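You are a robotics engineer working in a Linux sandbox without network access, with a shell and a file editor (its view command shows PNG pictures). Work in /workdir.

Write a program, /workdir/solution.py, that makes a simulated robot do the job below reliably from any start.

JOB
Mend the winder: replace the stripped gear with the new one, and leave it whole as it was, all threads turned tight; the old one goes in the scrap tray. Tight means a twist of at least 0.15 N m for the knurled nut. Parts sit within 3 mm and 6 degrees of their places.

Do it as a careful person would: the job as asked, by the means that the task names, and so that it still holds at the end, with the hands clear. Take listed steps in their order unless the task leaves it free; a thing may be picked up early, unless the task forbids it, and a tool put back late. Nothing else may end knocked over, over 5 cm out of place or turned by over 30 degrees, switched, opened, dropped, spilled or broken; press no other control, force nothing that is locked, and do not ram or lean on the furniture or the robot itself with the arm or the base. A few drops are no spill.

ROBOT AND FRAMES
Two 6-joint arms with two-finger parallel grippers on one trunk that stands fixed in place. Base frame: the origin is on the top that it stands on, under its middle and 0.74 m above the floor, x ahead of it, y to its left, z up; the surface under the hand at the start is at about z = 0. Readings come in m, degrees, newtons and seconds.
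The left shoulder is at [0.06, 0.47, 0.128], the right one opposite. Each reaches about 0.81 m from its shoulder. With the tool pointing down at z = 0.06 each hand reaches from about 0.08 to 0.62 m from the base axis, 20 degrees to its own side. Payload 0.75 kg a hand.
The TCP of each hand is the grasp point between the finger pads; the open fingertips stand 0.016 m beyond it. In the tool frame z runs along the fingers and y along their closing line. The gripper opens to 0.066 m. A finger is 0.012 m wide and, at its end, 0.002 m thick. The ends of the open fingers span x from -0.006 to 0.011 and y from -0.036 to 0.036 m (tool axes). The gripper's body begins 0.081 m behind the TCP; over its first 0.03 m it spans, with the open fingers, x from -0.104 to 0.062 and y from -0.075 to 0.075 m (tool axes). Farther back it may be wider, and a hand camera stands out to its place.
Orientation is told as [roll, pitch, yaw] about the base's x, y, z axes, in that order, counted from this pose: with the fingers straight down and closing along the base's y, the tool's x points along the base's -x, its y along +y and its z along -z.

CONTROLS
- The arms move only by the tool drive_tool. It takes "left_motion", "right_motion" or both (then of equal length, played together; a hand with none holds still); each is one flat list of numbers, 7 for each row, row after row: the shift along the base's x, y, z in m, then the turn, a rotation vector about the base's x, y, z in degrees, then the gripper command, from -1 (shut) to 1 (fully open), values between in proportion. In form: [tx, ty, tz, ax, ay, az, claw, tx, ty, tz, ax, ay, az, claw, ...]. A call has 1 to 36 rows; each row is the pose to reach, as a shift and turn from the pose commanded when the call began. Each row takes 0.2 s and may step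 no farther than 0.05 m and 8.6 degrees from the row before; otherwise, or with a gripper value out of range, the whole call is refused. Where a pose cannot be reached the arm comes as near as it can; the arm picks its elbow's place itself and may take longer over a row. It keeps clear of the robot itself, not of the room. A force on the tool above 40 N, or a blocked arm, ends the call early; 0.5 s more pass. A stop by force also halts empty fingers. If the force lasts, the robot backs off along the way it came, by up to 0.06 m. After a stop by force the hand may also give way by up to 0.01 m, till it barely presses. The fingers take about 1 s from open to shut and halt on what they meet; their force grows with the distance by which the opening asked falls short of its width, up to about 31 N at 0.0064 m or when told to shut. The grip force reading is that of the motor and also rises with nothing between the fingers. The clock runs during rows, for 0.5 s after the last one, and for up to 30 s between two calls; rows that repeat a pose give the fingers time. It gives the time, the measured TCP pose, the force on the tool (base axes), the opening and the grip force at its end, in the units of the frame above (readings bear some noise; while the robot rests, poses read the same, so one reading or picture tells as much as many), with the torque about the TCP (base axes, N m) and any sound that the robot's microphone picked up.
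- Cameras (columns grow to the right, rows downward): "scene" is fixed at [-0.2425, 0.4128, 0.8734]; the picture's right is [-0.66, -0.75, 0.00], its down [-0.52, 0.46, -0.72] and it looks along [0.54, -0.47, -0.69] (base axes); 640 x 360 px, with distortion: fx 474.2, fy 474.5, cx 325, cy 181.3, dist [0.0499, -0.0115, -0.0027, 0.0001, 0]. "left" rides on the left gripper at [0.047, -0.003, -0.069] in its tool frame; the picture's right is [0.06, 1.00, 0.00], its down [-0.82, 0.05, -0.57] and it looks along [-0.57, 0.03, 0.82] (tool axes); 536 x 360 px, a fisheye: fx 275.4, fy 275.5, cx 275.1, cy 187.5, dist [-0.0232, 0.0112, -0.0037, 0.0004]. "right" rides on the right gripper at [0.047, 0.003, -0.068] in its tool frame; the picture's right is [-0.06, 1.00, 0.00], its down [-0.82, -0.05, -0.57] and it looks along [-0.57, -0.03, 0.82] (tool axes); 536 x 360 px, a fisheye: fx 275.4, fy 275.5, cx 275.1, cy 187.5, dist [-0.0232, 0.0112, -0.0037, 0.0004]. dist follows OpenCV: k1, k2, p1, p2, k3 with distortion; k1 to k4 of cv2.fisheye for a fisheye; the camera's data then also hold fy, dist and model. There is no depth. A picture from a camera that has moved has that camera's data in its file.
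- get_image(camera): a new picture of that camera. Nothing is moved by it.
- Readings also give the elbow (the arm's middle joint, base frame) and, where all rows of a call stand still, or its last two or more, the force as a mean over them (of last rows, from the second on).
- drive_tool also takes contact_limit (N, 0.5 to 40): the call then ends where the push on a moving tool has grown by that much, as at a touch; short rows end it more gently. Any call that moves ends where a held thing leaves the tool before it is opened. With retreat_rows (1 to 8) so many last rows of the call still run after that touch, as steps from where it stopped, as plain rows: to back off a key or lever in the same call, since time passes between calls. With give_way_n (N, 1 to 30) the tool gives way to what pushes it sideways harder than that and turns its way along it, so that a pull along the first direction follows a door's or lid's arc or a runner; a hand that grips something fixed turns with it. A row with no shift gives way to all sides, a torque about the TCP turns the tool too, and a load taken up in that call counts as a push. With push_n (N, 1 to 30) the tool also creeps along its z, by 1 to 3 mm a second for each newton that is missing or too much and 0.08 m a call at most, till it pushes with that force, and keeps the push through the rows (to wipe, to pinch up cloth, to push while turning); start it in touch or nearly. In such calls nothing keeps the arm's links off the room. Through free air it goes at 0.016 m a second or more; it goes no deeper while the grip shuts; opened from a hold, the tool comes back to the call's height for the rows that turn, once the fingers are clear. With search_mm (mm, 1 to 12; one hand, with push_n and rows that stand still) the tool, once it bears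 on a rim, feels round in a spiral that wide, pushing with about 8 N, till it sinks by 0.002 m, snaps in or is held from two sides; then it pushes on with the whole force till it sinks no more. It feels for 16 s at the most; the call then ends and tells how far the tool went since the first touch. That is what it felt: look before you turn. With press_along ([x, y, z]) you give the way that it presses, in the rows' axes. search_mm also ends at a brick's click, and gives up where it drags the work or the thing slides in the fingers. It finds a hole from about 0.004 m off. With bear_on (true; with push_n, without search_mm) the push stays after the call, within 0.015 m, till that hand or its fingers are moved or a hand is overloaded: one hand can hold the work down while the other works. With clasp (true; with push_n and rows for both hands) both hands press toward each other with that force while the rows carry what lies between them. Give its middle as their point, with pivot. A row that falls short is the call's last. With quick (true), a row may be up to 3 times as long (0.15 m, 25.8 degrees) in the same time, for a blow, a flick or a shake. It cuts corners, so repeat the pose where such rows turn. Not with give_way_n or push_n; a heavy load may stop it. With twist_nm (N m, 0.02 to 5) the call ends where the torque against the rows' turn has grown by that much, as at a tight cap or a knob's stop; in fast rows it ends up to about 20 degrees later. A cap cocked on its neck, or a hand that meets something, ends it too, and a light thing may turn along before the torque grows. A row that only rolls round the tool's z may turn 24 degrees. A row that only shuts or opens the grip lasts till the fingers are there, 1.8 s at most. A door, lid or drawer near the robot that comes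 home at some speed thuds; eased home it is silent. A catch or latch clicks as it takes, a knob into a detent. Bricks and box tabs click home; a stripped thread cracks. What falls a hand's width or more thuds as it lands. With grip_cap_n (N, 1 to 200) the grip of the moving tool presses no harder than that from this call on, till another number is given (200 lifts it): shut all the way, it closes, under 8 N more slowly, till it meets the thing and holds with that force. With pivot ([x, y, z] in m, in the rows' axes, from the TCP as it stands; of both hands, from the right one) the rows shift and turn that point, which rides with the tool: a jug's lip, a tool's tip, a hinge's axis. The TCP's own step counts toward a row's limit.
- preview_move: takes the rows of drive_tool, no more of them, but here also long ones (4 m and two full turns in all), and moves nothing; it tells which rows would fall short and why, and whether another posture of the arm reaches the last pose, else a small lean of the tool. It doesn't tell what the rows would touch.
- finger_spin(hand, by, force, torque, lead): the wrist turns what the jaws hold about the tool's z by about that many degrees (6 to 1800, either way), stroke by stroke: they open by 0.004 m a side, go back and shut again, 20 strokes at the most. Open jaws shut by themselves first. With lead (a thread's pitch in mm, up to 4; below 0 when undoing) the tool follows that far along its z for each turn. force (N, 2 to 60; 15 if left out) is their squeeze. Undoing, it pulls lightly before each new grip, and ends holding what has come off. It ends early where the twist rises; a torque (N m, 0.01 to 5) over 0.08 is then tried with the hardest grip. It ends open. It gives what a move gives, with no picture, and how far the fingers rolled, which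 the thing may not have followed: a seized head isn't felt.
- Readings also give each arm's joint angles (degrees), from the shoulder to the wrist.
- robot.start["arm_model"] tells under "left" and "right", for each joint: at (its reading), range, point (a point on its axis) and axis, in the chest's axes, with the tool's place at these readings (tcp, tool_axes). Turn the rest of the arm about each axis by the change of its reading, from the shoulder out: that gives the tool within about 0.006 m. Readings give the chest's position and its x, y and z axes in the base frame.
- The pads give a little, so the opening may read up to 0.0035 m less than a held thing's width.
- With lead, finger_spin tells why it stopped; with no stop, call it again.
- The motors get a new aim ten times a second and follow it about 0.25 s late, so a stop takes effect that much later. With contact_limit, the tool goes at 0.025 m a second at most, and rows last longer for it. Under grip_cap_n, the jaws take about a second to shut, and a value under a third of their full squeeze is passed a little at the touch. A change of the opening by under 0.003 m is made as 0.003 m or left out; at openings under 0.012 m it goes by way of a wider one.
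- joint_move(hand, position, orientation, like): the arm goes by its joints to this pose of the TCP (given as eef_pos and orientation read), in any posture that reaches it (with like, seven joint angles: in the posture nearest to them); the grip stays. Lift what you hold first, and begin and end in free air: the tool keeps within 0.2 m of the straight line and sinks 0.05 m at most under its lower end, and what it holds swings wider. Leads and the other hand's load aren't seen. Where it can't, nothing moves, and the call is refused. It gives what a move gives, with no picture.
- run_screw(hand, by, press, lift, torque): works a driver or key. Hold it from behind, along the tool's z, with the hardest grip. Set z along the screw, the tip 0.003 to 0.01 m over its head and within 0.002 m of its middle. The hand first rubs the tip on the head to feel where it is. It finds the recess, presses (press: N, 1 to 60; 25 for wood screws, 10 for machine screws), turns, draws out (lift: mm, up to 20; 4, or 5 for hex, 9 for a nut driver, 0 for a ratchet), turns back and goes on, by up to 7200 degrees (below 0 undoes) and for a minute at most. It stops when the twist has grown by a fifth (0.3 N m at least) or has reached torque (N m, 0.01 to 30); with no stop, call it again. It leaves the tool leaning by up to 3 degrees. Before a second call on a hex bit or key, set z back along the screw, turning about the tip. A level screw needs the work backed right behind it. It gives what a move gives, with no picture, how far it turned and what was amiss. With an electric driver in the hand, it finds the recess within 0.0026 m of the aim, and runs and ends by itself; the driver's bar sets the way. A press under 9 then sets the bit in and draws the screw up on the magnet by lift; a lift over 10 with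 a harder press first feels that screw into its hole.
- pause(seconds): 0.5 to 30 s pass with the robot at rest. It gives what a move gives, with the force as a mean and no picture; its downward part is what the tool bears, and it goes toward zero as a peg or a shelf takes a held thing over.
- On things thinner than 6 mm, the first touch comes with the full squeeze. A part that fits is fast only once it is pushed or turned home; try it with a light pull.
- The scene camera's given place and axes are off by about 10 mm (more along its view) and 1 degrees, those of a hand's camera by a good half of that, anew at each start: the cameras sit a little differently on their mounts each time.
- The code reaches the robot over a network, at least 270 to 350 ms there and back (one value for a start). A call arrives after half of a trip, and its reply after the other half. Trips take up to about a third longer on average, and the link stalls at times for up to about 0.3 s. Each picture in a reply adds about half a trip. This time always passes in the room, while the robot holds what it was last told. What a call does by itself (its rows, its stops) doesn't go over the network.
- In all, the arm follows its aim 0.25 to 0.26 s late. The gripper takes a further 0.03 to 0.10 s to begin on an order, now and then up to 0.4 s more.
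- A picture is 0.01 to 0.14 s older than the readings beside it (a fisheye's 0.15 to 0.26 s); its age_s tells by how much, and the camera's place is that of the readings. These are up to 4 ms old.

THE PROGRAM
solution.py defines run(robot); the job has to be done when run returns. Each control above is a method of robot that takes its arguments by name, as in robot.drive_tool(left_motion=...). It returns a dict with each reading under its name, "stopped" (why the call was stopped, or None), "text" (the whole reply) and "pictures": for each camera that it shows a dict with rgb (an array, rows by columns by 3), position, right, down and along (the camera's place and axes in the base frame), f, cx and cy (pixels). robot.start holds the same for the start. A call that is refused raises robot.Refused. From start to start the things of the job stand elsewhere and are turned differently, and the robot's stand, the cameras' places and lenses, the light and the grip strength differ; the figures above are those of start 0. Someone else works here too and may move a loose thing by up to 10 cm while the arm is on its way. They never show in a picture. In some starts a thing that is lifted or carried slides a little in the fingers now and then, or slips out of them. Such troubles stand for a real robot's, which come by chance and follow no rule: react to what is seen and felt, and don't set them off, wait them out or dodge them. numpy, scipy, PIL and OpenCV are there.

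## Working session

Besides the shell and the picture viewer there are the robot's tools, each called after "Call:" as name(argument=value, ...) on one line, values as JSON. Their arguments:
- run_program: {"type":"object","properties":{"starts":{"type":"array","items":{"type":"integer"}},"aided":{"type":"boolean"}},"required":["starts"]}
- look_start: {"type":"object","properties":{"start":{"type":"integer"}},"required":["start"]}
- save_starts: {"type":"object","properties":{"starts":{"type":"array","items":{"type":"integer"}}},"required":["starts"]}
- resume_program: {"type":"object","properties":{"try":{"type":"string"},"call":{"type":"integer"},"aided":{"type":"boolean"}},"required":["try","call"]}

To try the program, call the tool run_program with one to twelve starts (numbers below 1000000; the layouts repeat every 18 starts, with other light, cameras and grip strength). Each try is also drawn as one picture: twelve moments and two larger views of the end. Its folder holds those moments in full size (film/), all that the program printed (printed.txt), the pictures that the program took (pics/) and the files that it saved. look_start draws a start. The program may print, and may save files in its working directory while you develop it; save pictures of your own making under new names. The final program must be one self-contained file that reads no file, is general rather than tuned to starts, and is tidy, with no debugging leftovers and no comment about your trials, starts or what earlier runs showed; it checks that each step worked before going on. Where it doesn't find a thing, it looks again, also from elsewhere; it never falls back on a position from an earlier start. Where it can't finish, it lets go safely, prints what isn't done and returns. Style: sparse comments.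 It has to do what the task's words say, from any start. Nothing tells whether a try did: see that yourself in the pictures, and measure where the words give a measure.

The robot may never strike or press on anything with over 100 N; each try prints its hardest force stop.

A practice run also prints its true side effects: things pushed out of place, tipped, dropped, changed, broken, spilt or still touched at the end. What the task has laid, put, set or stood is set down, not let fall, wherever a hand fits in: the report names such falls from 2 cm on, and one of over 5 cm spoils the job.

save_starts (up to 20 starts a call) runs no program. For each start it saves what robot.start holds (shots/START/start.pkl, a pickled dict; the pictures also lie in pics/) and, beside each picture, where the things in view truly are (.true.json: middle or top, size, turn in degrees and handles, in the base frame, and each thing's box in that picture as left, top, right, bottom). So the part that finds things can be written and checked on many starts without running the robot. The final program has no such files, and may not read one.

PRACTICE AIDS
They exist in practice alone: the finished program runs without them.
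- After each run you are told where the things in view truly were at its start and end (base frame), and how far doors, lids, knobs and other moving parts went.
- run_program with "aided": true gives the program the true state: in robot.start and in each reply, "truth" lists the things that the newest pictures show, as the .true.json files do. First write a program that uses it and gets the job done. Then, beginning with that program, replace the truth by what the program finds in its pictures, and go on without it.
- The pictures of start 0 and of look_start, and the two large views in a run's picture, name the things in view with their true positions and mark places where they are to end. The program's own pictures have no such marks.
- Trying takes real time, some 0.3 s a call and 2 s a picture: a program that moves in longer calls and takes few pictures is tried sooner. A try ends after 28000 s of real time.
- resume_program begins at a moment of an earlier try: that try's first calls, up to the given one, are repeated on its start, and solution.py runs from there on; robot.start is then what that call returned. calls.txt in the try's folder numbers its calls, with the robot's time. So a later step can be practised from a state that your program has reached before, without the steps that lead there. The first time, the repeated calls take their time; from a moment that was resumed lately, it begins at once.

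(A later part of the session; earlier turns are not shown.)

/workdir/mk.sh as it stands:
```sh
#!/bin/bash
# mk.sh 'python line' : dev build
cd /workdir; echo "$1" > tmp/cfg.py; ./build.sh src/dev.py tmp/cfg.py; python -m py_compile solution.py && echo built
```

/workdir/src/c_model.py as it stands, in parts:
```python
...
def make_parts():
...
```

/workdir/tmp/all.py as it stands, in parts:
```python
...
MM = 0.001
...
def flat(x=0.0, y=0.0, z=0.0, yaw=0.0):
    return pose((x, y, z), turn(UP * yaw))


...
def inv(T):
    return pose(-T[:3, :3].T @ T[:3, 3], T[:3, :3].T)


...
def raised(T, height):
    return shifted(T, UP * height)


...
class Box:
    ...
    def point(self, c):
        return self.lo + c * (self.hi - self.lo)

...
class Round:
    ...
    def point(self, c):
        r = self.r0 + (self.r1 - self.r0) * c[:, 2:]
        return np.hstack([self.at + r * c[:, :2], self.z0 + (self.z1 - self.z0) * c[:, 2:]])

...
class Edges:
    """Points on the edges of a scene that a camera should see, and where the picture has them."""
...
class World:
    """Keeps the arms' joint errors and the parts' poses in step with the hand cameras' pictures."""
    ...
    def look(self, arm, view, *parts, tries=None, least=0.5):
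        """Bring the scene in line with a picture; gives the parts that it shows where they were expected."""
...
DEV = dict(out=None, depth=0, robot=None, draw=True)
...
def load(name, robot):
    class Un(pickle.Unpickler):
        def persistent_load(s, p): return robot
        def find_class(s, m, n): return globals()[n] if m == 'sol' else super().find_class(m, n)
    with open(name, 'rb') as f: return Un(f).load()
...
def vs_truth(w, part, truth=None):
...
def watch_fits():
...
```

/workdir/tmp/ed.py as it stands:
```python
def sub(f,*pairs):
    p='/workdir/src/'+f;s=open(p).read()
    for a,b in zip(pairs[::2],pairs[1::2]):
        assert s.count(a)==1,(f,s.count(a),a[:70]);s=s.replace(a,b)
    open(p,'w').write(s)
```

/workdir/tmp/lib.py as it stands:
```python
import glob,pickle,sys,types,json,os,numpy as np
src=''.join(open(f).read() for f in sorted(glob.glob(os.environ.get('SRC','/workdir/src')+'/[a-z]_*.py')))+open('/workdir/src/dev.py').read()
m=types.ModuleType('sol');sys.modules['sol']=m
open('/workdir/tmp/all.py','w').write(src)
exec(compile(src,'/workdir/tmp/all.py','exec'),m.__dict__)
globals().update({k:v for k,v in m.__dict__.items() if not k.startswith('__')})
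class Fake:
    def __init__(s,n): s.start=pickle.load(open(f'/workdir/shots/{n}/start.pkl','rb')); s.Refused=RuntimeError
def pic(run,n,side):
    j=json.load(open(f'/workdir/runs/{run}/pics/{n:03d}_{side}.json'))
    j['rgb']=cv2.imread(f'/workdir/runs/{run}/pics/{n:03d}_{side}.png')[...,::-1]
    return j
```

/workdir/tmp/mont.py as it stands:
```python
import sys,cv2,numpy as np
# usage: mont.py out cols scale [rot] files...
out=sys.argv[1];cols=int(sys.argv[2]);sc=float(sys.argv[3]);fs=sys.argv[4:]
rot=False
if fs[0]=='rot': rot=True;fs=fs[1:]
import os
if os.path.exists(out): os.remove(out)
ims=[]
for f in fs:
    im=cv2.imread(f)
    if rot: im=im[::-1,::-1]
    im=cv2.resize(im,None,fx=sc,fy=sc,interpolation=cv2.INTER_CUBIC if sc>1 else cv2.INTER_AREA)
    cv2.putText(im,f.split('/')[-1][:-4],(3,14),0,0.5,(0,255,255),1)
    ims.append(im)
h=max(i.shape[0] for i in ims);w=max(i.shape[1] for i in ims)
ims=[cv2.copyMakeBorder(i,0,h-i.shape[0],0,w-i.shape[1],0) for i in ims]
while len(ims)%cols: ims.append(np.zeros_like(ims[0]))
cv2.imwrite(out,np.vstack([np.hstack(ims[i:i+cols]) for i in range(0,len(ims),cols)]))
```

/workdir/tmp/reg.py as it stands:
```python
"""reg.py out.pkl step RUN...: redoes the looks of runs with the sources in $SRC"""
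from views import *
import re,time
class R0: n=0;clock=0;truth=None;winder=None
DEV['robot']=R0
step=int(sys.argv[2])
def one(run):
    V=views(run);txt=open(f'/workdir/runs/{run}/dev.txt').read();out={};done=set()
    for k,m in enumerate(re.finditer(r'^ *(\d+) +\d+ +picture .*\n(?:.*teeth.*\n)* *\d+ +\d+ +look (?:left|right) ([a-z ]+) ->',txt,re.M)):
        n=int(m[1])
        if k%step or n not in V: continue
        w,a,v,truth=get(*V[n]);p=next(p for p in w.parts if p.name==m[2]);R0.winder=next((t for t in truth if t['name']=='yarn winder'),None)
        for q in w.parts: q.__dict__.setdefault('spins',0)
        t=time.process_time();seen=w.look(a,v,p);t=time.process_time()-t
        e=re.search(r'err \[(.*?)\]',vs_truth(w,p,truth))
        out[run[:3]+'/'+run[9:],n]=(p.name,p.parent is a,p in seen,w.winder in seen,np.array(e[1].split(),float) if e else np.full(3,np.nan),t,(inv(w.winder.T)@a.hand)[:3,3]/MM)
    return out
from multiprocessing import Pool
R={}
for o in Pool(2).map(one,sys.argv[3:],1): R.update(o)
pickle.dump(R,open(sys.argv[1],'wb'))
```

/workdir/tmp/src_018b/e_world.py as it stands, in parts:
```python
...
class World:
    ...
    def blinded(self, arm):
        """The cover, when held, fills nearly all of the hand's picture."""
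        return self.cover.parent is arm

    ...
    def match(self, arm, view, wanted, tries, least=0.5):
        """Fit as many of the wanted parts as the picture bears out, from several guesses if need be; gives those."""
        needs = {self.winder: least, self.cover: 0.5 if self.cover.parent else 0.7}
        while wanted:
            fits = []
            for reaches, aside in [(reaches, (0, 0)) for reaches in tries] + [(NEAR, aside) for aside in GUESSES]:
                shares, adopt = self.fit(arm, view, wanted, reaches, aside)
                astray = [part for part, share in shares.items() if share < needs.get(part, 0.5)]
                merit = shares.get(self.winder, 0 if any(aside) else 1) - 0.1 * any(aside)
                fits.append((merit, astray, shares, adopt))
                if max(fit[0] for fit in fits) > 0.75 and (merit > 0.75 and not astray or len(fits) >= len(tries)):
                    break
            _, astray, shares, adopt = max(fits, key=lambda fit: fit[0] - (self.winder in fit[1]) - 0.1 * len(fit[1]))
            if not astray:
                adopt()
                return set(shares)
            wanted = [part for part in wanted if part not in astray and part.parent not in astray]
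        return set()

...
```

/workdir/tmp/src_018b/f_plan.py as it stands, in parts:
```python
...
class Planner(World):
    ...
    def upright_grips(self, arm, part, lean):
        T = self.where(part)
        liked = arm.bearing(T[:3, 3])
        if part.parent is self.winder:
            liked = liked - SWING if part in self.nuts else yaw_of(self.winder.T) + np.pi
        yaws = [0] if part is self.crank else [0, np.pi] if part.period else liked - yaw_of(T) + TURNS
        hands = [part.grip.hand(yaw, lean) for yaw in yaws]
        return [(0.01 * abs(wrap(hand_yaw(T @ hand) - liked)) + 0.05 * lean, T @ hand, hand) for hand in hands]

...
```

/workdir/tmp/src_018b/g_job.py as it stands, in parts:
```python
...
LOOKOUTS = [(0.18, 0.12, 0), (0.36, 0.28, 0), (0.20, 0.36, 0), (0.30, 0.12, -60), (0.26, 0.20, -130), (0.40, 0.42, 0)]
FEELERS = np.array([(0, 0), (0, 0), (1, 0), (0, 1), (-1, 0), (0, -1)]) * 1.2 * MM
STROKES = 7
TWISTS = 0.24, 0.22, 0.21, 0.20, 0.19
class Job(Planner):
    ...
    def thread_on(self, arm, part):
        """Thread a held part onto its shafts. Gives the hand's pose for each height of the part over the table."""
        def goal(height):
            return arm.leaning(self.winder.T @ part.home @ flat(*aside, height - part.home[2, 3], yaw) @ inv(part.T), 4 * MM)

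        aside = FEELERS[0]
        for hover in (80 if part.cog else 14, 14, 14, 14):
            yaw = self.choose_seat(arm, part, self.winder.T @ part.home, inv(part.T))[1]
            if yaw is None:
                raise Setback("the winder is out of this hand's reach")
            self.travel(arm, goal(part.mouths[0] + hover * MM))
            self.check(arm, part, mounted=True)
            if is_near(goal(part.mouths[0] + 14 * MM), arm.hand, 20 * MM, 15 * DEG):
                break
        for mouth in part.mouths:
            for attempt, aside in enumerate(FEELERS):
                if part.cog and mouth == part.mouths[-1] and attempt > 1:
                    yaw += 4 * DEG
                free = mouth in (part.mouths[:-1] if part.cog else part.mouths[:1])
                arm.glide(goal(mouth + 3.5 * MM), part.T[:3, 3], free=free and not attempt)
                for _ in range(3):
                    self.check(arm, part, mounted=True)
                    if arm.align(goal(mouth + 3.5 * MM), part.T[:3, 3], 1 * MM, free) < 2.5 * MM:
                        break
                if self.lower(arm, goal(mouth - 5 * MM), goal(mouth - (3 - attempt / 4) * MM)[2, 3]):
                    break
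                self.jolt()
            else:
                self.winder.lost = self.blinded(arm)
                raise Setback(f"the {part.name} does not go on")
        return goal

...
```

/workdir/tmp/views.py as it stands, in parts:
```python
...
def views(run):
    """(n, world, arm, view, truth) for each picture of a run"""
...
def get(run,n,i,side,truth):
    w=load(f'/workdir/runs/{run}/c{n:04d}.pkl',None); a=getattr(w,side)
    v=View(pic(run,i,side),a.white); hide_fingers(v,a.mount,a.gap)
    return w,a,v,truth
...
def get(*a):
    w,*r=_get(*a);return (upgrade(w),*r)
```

View /workdir/tmp/m.png

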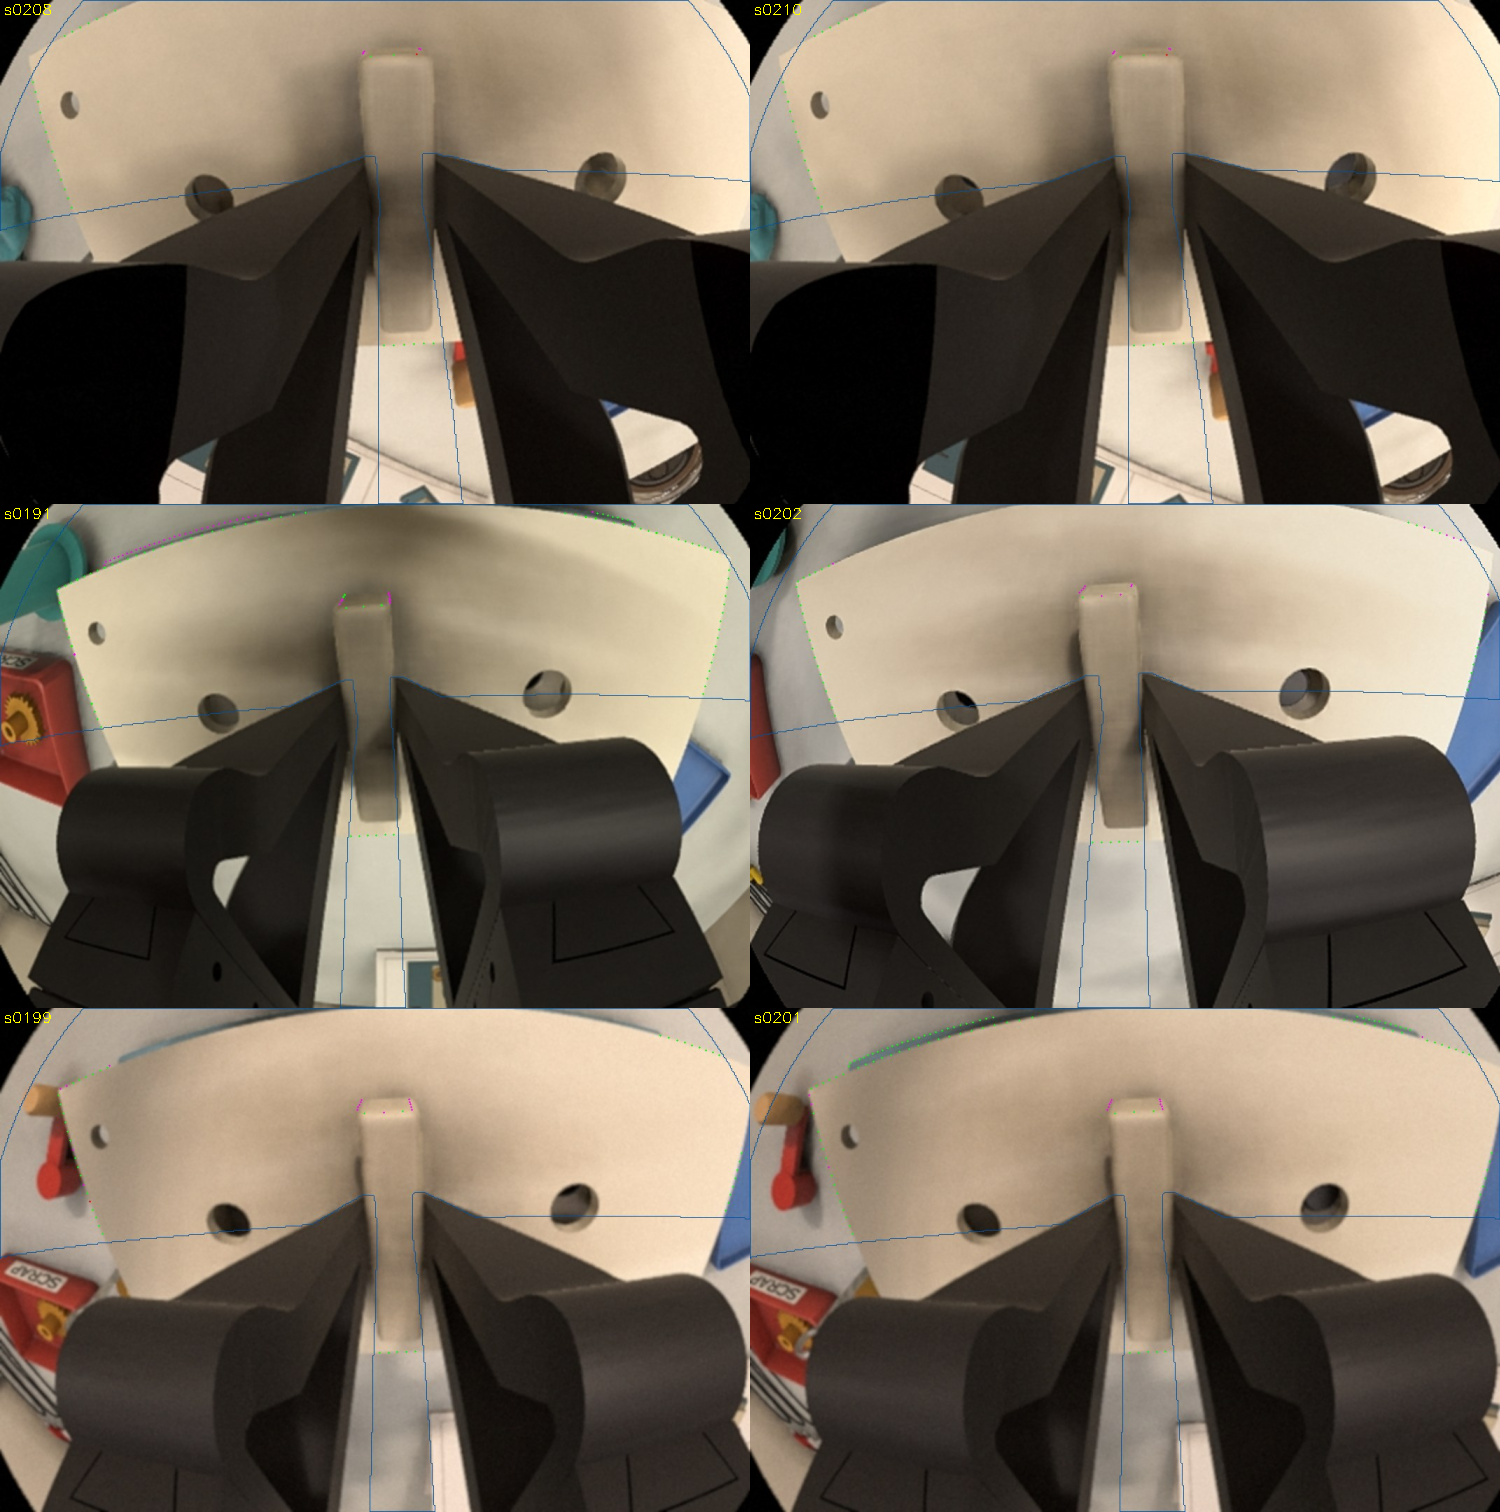

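```bash
cd /workdir; export PYTHONPATH=$PYTHONPATH:tmp; cat > tmp/one.py <<'E'
"""one.py RUN n part: redoes one look, prints each fit and draws the adopted one"""
from views import *
class R0: n=0;clock=0;truth=None;winder=None
DEV['robot']=R0;DEV['out']=sys.stdout
watch_fits()
for spec in sys.argv[1:]:
    run,n,name=spec.split(':');n=int(n)
    w,a,v,truth=get(*views(run)[n]);R0.truth=truth;R0.n=n
    for q,f in zip(w.parts,make_parts()): q.__dict__.setdefault('spins',0);q.solids=f.solids;q.cog=f.cog
    p=next(p for p in w.parts if p.name==name)
    print(vs_truth(w,p));f=World.fit
    def fit(s,*x):
        r=f(s,*x);print('   ',x[3],x[4:] and np.array(x[4])/MM,{k.name:round(y,2) for k,y in r[0].items()},(DEV['edges'].owner==0).sum());return r
    World.fit=fit;os.chdir('tmp');w.look(a,v,p);os.chdir('..');World.fit=f
E
python tmp/one.py 018_start82:199:cover 018_start44:191:cover 018_start61:250:cover; python tmp/mont.py tmp/m.png 1 1 tmp/s0199.jpg tmp/s0191.jpg
```

```text
true [ -9.2   0.4 104. ] yaw 0 tilt 0 | err [-4.8  0.3 -1.3] yaw 0.2 tilt 0.1
    (14, 10, 7, 5, 3, 2.5) [0. 0.] {'winder': np.float64(0.8), 'cover': np.float64(0.95)} 30
 199     0  look right cover -> [cover,winder] winder 0.80 cover 0.95
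                      cover: true [ -9.2   0.4 104. ] yaw 0 tilt 0 | err [-5.7  0.6 -1.2] yaw 0.4 tilt 0.3
true [-15.8  -1.2 103. ] yaw -1 tilt 1 | err [ 1.7  0.8 -0.1] yaw 0.9 tilt 0.3
    (14, 10, 7, 5, 3, 2.5) [0. 0.] {'winder': np.float64(0.21), 'cover': np.float64(0.99)} 43
    (8, 5, 3, 2.5) [0. 0.] {'winder': np.float64(0.21), 'cover': np.float64(0.99)} 43
    (8, 5, 3, 2.5) [7. 0.] {'winder': np.float64(0.21), 'cover': np.float64(0.99)} 43
    (8, 5, 3, 2.5) [-7.  0.] {'winder': np.float64(0.21), 'cover': np.float64(0.99)} 43
    (8, 5, 3, 2.5) [0. 5.] {'winder': np.float64(0.21), 'cover': np.float64(0.99)} 43
    (8, 5, 3, 2.5) [ 0. -5.] {'winder': np.float64(0.57), 'cover': np.float64(0.99)} 74
 191     0  look right cover -> [cover,winder] winder 0.21 cover 0.99 / winder 0.57 cover 0.99 (6)
                      cover: true [-15.8  -1.2 103. ] yaw -1 tilt 1 | err [1.  4.3 1.3] yaw 1.0 tilt 0.3
true [-23.3  -3.2 101. ] yaw 0 tilt 1 | err [ 8.1 -1.   0.7] yaw -0.2 tilt 0.1
    (14, 10, 7, 5, 3, 2.5) [0. 0.] {'cover': np.float64(0.96)} 0
 250     0  look right cover -> [cover] cover 0.96
                      cover: true [-23.3  -3.2 101. ] yaw 0 tilt 1 | err [ 7.1 -0.9  0.7] yaw -0.2 tilt 0.5
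```

View /workdir/tmp/m.png

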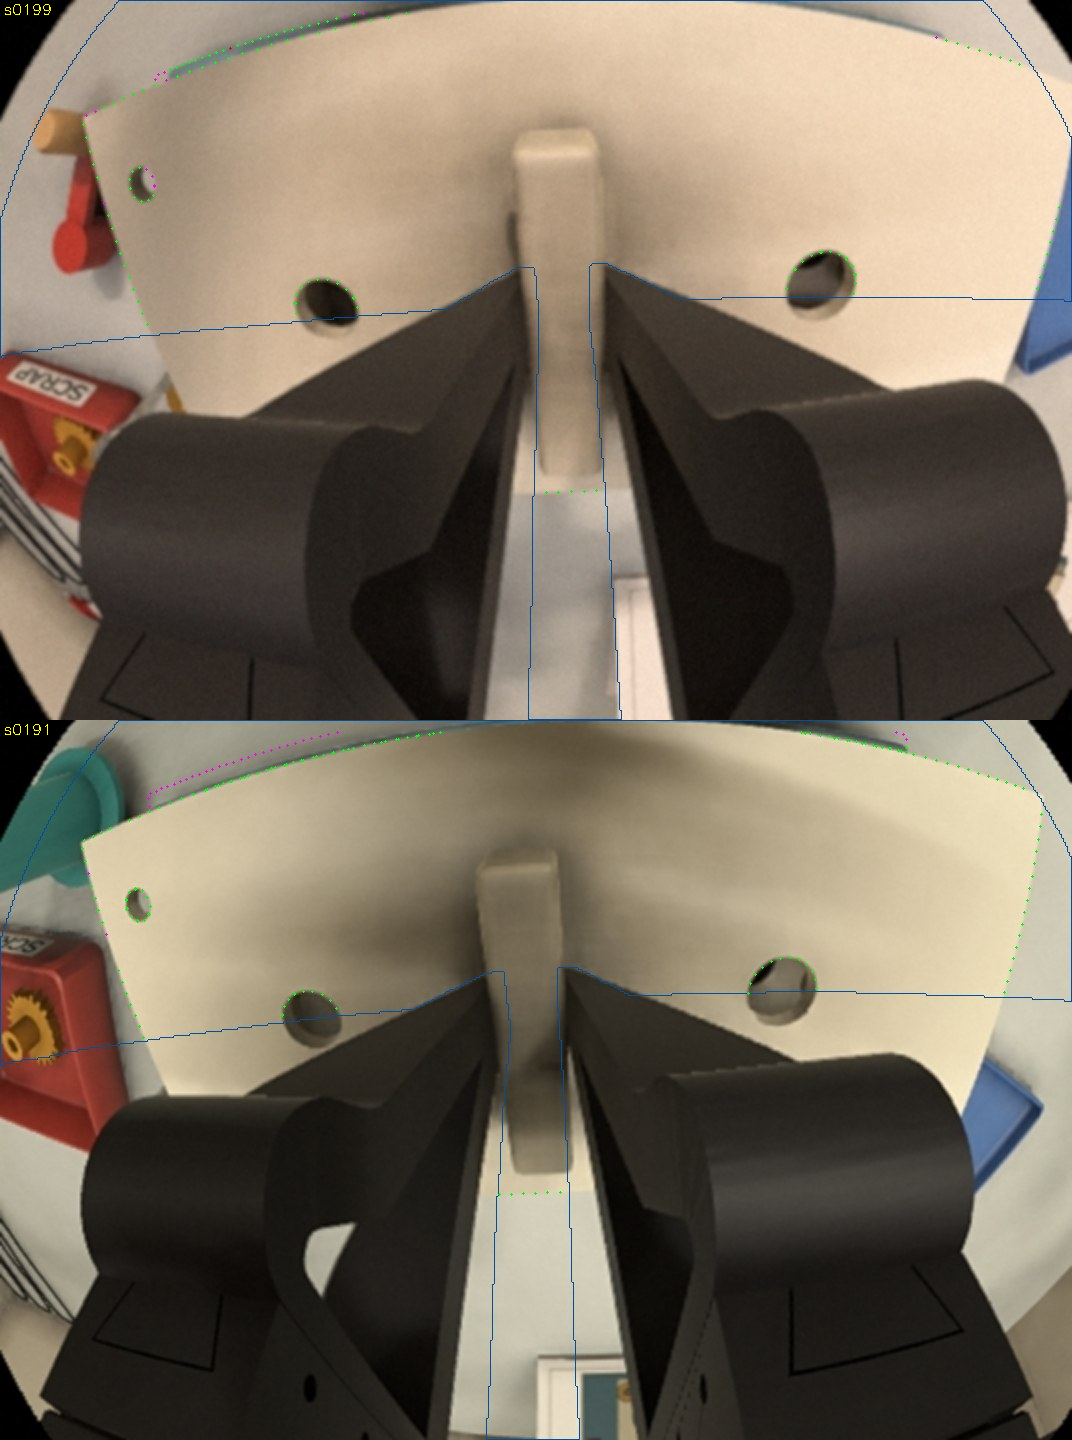

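```bash
cd /workdir; export PYTHONPATH=$PYTHONPATH:tmp; cat > tmp/covvis.py <<'E'
from views import *
for run in sorted(r for r in os.listdir('runs') if r[:3] in ('017','018')):
    V=views(run);last=None
    for n in sorted(V):
        if not os.path.exists(f'runs/{run}/c{n:04d}.pkl'): continue
        w=load(f'runs/{run}/c{n:04d}.pkl',None)
        if isinstance(w.cover.parent,Arm) and w.new.seated: last=n;break
    if not last: continue
    w,a,v,truth=get(*V[last]);out=[]
    for s in (0,5,10,15):
        hand=w.cover.grip.hand(0 if (inv(w.cover.T)@a.mount)[1,3]*(w.cover.grip.hand(0)@a.mount)[1,3]>0 else np.pi)@flat(s*MM)
        C=raised(w.winder.T@w.cover.home,38*MM);cam=C@hand@a.mount
        e=Edges(v,cam,[(w.winder.T,w.winder.solids),(C,w.cover.solids)],[0],3)
        ends=(abs(e.point@np.eye(3)[0]*0+np.abs(e.normal[:,0]))>.8).sum()
        out.append('%3d/%2d'%(len(e.uv),ends))
    print(run[9:],a.mount[:3,3]/MM,' '.join(out))
E
python tmp/covvis.py
```

```text
36 [ 44.9   7.7 -63.6]  43/ 2  70/ 4 222/ 6 320/12
38 [ 47.4   1.8 -61.1]  63/ 2 287/ 6 224/11 389/16
39 [ 50.5   2.7 -74.1]  62/ 4 224/ 8 320/12 303/17
40 [ 49.2   4.  -69.3]  62/ 4 225/ 6 222/11 348/17
41 [ 48.   -3.9 -68.6]  60/ 4 287/ 6 224/11 382/16
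42 [ 45.6   0.9 -61.4]  53/ 2  86/ 4 219/11 332/12
43 [ 47.5   2.7 -72.8]  53/ 2 286/ 6 225/11 358/12
48 [ 49.7   3.4 -70.7]  66/ 4 224/ 6 320/11 321/17
51 [ 52.4   7.  -78.7] 279/ 6 226/11 320/12 297/17
53 [ 45.3   5.2 -63.7]  46/ 2  70/ 4 218/ 8 320/12
44 [ 45.8   5.7 -76.1]  45/ 2  68/ 4 225/ 8 322/12
47 [ 50.1   1.7 -73.1]  77/ 4 223/ 6 319/11 306/17
49 [ 51.6   5.7 -62. ] 270/ 6 226/11 377/12 298/17
50 [ 50.4   4.7 -76.7]  93/ 4 223/ 6 320/11 307/17
52 [ 47.    5.3 -79.6]  48/ 2 272/ 6 220/11 322/12
55 [ 41.6   6.1 -71. ]   0/ 0  52/ 2 279/ 6 221/11
60 [ 54.3   4.5 -63.2] 225/ 6 223/11 323/17 305/22
61 [ 46.7   6.1 -65.1]  52/ 2 280/ 6 226/11 367/12
63 [ 50.7  -4.3 -72.1]  93/ 4 222/ 8 321/12 303/17
71 [ 34.2  -1.4 -59.6]   0/ 0   0/ 0   2/ 2  62/ 4
82 [ 45.4   1.  -70.3]  50/ 2  79/ 4 224/10 321/12
```

```bash
cd /workdir; export PYTHONPATH=$PYTHONPATH:tmp; python - <<'E'
from ed import sub
sub('f_plan.py','''        hands = [part.grip.hand(yaw, lean) for yaw in yaws]
''','''        # Held a little off its middle, the cover leaves the camera a view of the winder past its edge.
        ahead = np.clip(56 * MM - arm.mount[0, 3], 0, 16 * MM) * (part is self.cover and part.parent is None)
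        hands = [part.grip.hand(yaw, lean) @ flat(ahead) for yaw in yaws]
''')
sub('g_job.py','''FEELERS = np.array([(0, 0), (0, 0), (1, 0), (0, 1), (-1, 0), (0, -1)]) * 1.2 * MM
''','''FEELERS = np.array([(0, 0), (0, 0), (1, 0), (0, 1), (-1, 0), (0, -1), (1, 1), (-1, -1), (-1, 1), (1, -1)]) * MM
''','''        aside = FEELERS[0]
''','''        aside, spread, depth = (FEELERS[0], *((2, 5.5 * MM) if part is self.cover else (1.2, 3 * MM)))
''','''enumerate(FEELERS):''','''enumerate(aside + spread * FEELERS):''',
'''goal(mouth - 5 * MM), goal(mouth - (3 - attempt / 4) * MM)[2, 3]):''','''goal(mouth - depth - 2 * MM), goal(mouth - depth + min(attempt, 5) / 4 * MM)[2, 3]):''')
sub('g_job.py','''        aside, spread, depth = (FEELERS[0], *((2, 5.5 * MM) if part is self.cover else (1.2, 3 * MM)))
''','''        aside = FEELERS[0]
        spread, depth = (2, 5.5 * MM) if part is self.cover else (1.2, 3 * MM)
''')
E
sed -n 1,60p tmp/mock.py; cat tmp/replay.py | head -40
```

```text
"""Dry run of solution.py against a kinematic stand-in: catches slips of the pen."""
import runpy,pickle,sys,numpy as np,cv2,os,json
from scipy.spatial.transform import Rotation
sys.path.insert(0,'/workdir/tmp')
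from lay import things_of
n=int(sys.argv[1]);os.makedirs(f'/workdir/tmp/mock/{n}',exist_ok=True);os.chdir(f'/workdir/tmp/mock/{n}')
G=runpy.run_path('/workdir/solution.py');G=G['run'].__globals__
class Refused(Exception):pass
things=things_of(n)+things_of(n+18)
JOB=[]
class Robot:
    Refused=Refused
    def __init__(s):
        s.start=pickle.load(open(f'/workdir/shots/{n}/start.pkl','rb'))
        s.arms={k:G['Arm'](s,k) for k in('left','right')};s.t=0;s.r=dict(s.start);s.r.pop('pictures');s.r.pop('truth',0)
        s.C={k:a.command.copy() for k,a in s.arms.items()};s.short=0
    def reply(s):
        s.r.update(stopped=None,text='clock',clock=s.t);return dict(s.r)
    def drive_tool(s,left_motion=None,right_motion=None,**k):
        for side,m in(('left',left_motion),('right',right_motion)):
            if m is None:continue
            m=np.array(m).reshape(-1,7);assert 1<=len(m)<=36,len(m);assert abs(m[:,6]).max()<=1
            a=s.arms[side];C0=last=s.C[side]
            for row in m:
                T=G['nudged'](C0,np.r_[row[:3],np.radians(row[3:6])]);d=G['gap_between'](T,last);last=T
                roll=np.linalg.norm(d[:3])<1e-4 and np.linalg.norm(np.cross(d[3:],T[:3,2]))<1e-3
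                assert np.linalg.norm(d[:3])<=.05 and np.degrees(np.linalg.norm(d[3:]))<=(24 if roll else 8.6),d
                a.aim=a.solve(T,a.aim);s.t+=.2
                sag,b=a.give(a.aim);e=a.aim-sag-a.q;a.q=a.q+e-e.clip(-b,b)
                q=np.degrees(a.aim)
                if not(abs(q[5])<175 and abs(q[0])<175 and -104<q[1]<70 and 2<q[2]<178 and -105<q[4]<126): G['say']('LIMIT',q)
            s.C[side]=T;s.t+=.85
            T=a.forward(a.q)
            q=np.zeros(7);q[[0,1,3,4,5,6]]=np.degrees(a.q)*a.signs
            w=JOB[0];near=min([p for p in w.parts[1:8] if p.T is not None] if w.winder.T is not None else [w.cone],key=lambda p:0 if w.winder.T is None else np.linalg.norm((w.where(p)@p.grip.T)[:3,3]-G['apply'](T,G['PAD'])))
            s.r.update({side+'_eef_pos':T[:3,3],side+'_orientation':Rotation.from_matrix(T[:3,:3]@G['TOOL_DOWN']).as_euler('xyz',degrees=True),side+'_joint angles':q,side+'_finger_gap':max(near.grip.width if not near.fallen or near.handle is None or G['tilt_of'](w.where(near))<.5 else near.handle.width,(row[6]+1)*.033)})
        return s.reply()
    def pause(s,seconds): s.t+=seconds;return s.reply()
    def finger_spin(s,**k): s.t+=6;r=s.reply();r['stopped']='rose to the torque';return r
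    def get_image(s,camera): s.t+=.7;return {'pictures':{camera:s.start['pictures'][camera]},'text':'taken','stopped':None}
W=G['World'];J=G['Job']
def look(self,arm,view,*parts,**k): return {self.winder,*parts}
def picture(self,arm): self.robot.get_image(camera=arm.side);JOB[:]=[self]
def search(self,arm,view,part,span):
    if part.fallen: part.place(None,part.grounded(part.T),G['TUMBLED']);return True
    t=next((t for t in things if t['name']==G['TRUE'][part.name]),None) or dict(next(t for t in things if t['name']=='new gear'),foot_top_z=[0,0])
    part.place(None,G['flat'](*t['centre'][:2],t['foot_top_z'][0],np.radians(t['yaw'])),part.slack);return True
def note(self,*a):
    g=self.grid;self.bare[:]=(g[...,0]>0.04)&(g[...,0]<.42)&(np.abs(g[...,1])<.46)&(np.hypot(g[...,0],g[...,1])>.08)
sr=J.gauge
def gauge(self,arm,nut):
    nut.T=G['raised'](nut.home,.00088*min(nut.strokes_out,7));return sr(self,arm,nut)
def lower(self,arm,goal,enough,*a,**k):
    arm.glide(goal,pace=.005,free=False);arm.snapped=bool(a) and a[0]==26;return arm.hand[2,3]<enough
W.look,W.picture,W.search,G['Table'].note,J.gauge,J.lower=look,picture,search,note,gauge,lower
init=W.__init__
def ini(self,r): init(self,r);JOB[:]=[self]
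W.__init__=ini
G['draw_sight']=lambda *a:0;G['save']=lambda *a:0
r=Robot()
"""replays the survey of a run with the present code; saves tmp/state/N/step01.pkl"""
from lib import *
class Replay:
    Refused=RuntimeError
    def __init__(s,run):
        s.run=run;s.start=pickle.load(open(f'/workdir/shots/{int(run.split("start")[1])}/start.pkl','rb'))
        s.log=load(f'/workdir/runs/{run}/log.pkl',None);s.k=0
        s.files=sorted(x for x in((int(os.path.basename(f).split('_')[0]),f) for f in glob.glob(f'/workdir/runs/{run}/pics/*.png')) if x[0]>0)
    def drive_tool(s,**k):
        n,name,_,r=s.log[s.k];s.k+=1;assert name=='drive_tool',(n,name);return r
    def get_image(s,camera):
        n,name,_,r=s.log[s.k];s.k+=1;assert name=='get_image'
        return dict(r,pictures={camera:pic(s.run,s.files.pop(0)[0],camera)})
if __name__=='__main__':
  for run in sys.argv[1:]:
    r=Spy(Replay(run));DEV['robot']=r;job=Job(r);job.look_round();n=run.split('start')[1]
    os.makedirs(f'/workdir/tmp/state/{n}',exist_ok=True);save(job,f'/workdir/tmp/state/{n}/step01.pkl')
```

```bash
cd /workdir; export PYTHONPATH=$PYTHONPATH:tmp; sed -i "s/for q in w.parts: q.__dict__.setdefault('spins',0)/w.cover.solids=make_parts()[5].solids/" tmp/reg.py; cat tmp/cmp.py; python - <<'E'
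import pickle
A=pickle.load(open('/workdir/tmp/rB.pkl','rb'));print(len(A),sorted({k[0] for k in A}), [k[1] for k in A if k[0]=='018/44'][:10])
E
```

```text
import pickle,sys,numpy as np
np.set_printoptions(precision=1,suppress=True)
A,B=(pickle.load(open(f,'rb')) for f in sys.argv[1:3])
for R in(A,B): print(len(R),'part seen',sum(r[2] for r in R.values()),'winder seen',sum(r[3] for r in R.values()),'rms',np.sqrt(np.nanmean([np.minimum(r[4]**2,25) for r in R.values() if r[2] and r[3]],0)).round(2).tolist(),'cpu %.2f max %.1f'%(np.mean([r[5] for r in R.values()]),max(r[5] for r in R.values())))
for k in A:
    a,b=A[k],B[k]
    if a[2:4]!=b[2:4] or np.abs(a[6]-b[6]).max()>float(sys.argv[3]): print(k,a[0],'held'*a[1],'%d%d'%a[2:4],a[4],'->','%d%d'%b[2:4],b[4],b[6]-a[6])
1453 ['018/44', '018/47', '018/49', '018/50', '018/52', '018/55', '018/60', '018/61', '018/63', '018/71', '018/82'] [13, 15, 18, 20, 22, 27, 29, 31, 33, 35]
```

```bash
cd /workdir; export PYTHONPATH=$PYTHONPATH:tmp; time python tmp/reg.py tmp/rC.pkl 1 $(ls runs | grep ^018_ | grep -v 66); python tmp/cmp.py tmp/rB.pkl tmp/rC.pkl 1.5 | cut -c1-170
```

```text
1453 part seen 1425 winder seen 1229 rms [1.43, 1.05, 1.05] cpu 0.18 max 1.0
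1453 part seen 1425 winder seen 1231 rms [1.12, 1.05, 1.05] cpu 0.19 max 1.2
('018/44', 191) cover held 10 [ 1.   0.7 -0.1] -> 11 [1.  4.3 1.3] [-0.4  3.5  1.4]
('018/47', 384) crank held 11 [-5.9 -2.5  0.3] -> 11 [-1.2 -1.4  0.1] [ 4.8  1.  -0.1]
('018/47', 386) crank held 11 [-5.6 -2.  -0.4] -> 11 [-1.9 -1.9 -0.7] [ 3.7  0.2 -0.2]
('018/50', 89) crank nut  11 [-1.3 -0.2 -0.6] -> 11 [-1.  -0.2  0.5] [0.4 0.3 1.5]
('018/50', 95) crank nut  11 [-1.  -1.  -0.7] -> 11 [-0.7 -0.9  0.4] [0.5 0.4 1.8]
('018/50', 500) cone nut held 10 [ -3.2 -13.1   1.6] -> 11 [-0.9 -0.4 -1.6] [ 2.2 12.6 -3.2]
('018/55', 84) crank nut  11 [-0.6 -0.6 -0.1] -> 01 [-0.6 -0.6 -0.1] [ 1.  -0.2  1.2]
('018/55', 206) cover held 11 [-0.1  2.1  1.1] -> 10 [-0.6  1.1  0.8] [ 0.1 -0.9 -0.2]
('018/60', 85) crank nut  01 [-1.  -1.  -0.1] -> 01 [-1.  -1.  -0.1] [-0.2 -0.2  1.9]
('018/61', 22) cone held 11 [-1.1 -0.4  2.9] -> 11 [-3.5 -0.9  3.1] [-2.3 -0.6  0.2]
('018/61', 122) crank nut held 11 [ 0.6 -0.8  0.4] -> 11 [ 0.9 -1.  -1.1] [ 0.2 -0.2 -1.6]
('018/61', 336) cone nut  11 [-0.4 -0.5  0.1] -> 11 [ 1.1 -1.5  0.4] [ 1.6 -1.4  0.8]
('018/71', 302) crank nut held 11 [0.8 0.5 0.3] -> 11 [1.  0.3 1.8] [ 0.2 -0.2  1.5]
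('018/71', 422) crank held 11 [-4.8 -0.3  0.6] -> 11 [0.1 0.8 0.4] [ 4.9  1.1 -0.1]
('018/82', 86) crank nut  01 [-0.8  0.8 -0.1] -> 11 [-0.8  0.8 -0.1] [-0.2  0.  -0.5]
('018/82', 199) cover held 10 [-4.7  0.3 -1.3] -> 11 [-5.7  0.6 -1.2] [-0.2  0.2  0.1]
real	2m55.006s
user	5m34.619s
sys	0m1.596s
```

```bash
cd /workdir; export PYTHONPATH=$PYTHONPATH:tmp; python - <<'E'
from ed import sub
sub('e_world.py','''needs = {self.winder: least, self.cover''','''needs = {self.winder: 0.7 if self.blinded(arm) else least, self.cover''')
E
time sh tmp/allstates.sh 2>&1 | tail -5; time sh tmp/mockall.sh 2>&1 | cut -c1-150
```

```text
built
The winder is mended. 1 sim time 640 
The winder is mended. 0 sim time 672 
The winder is mended. 12 sim time 621 
The winder is mended. 13 sim time 614 
The winder is mended. 15 sim time 632 
The winder is mended. 16 sim time 631 
The winder is mended. 17 sim time 687 
The winder is mended. 3 sim time 622 
The winder is mended. 4 sim time 628 
The winder is mended. 5 sim time 627 
The winder is mended. 7 sim time 638 
The winder is mended. 9 sim time 639 
0: r-,r-,r-,l-,r-,r,l16,r,l,r,r,r, 318   672  END cpu 9
1: r-,r-,r-,l-,r-,r,l,r,l,r,r,r, 312   640  END cpu 8
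12: r-,r-,r-,r-,r-,r,r23,r,r,r,r,r, 303   621  END cpu 7
13: r-,r-,r-,r-,r-,r,r3,r,r,r,r,r, 302   614  END cpu 8
15: r-,r-,r-,r-,r-,r,l8,r,r,r,r,r, 307   632  END cpu 8
16: r-,r-,r-,r-,r-,r,l,r,r,r,r,r, 307   631  END cpu 7
17: r-,l-,r-,l-,r-,r,l8,r,l,r,l,r, 320   687  END cpu 7
3: r-,r-,r-,r-,r-,r,l23,r,r,r,r,r, 306   622  END cpu 6
4: r-,r-,r-,r-,r-,r,l16,r,r,r,r,r, 306   628  END cpu 6
5: r-,r-,r-,r-,r-,r,l8,r,r,r,r,r, 307   627  END cpu 6
7: r-,r-,r-,l-,r-,r,l23,r,l,r,r,r, 313   638  END cpu 6
9: r-,r-,r-,l-,l-,r,l,l,l,r,r,r, 308   639  END cpu 6
real	1m11.095s
user	2m4.241s
sys	0m1.021s

real	0m48.574s
user	1m26.721s
sys	0m6.303s
```

```bash
cd /workdir; cp -r src tmp/src_019; ./mk.sh pass
```

```text
built
```

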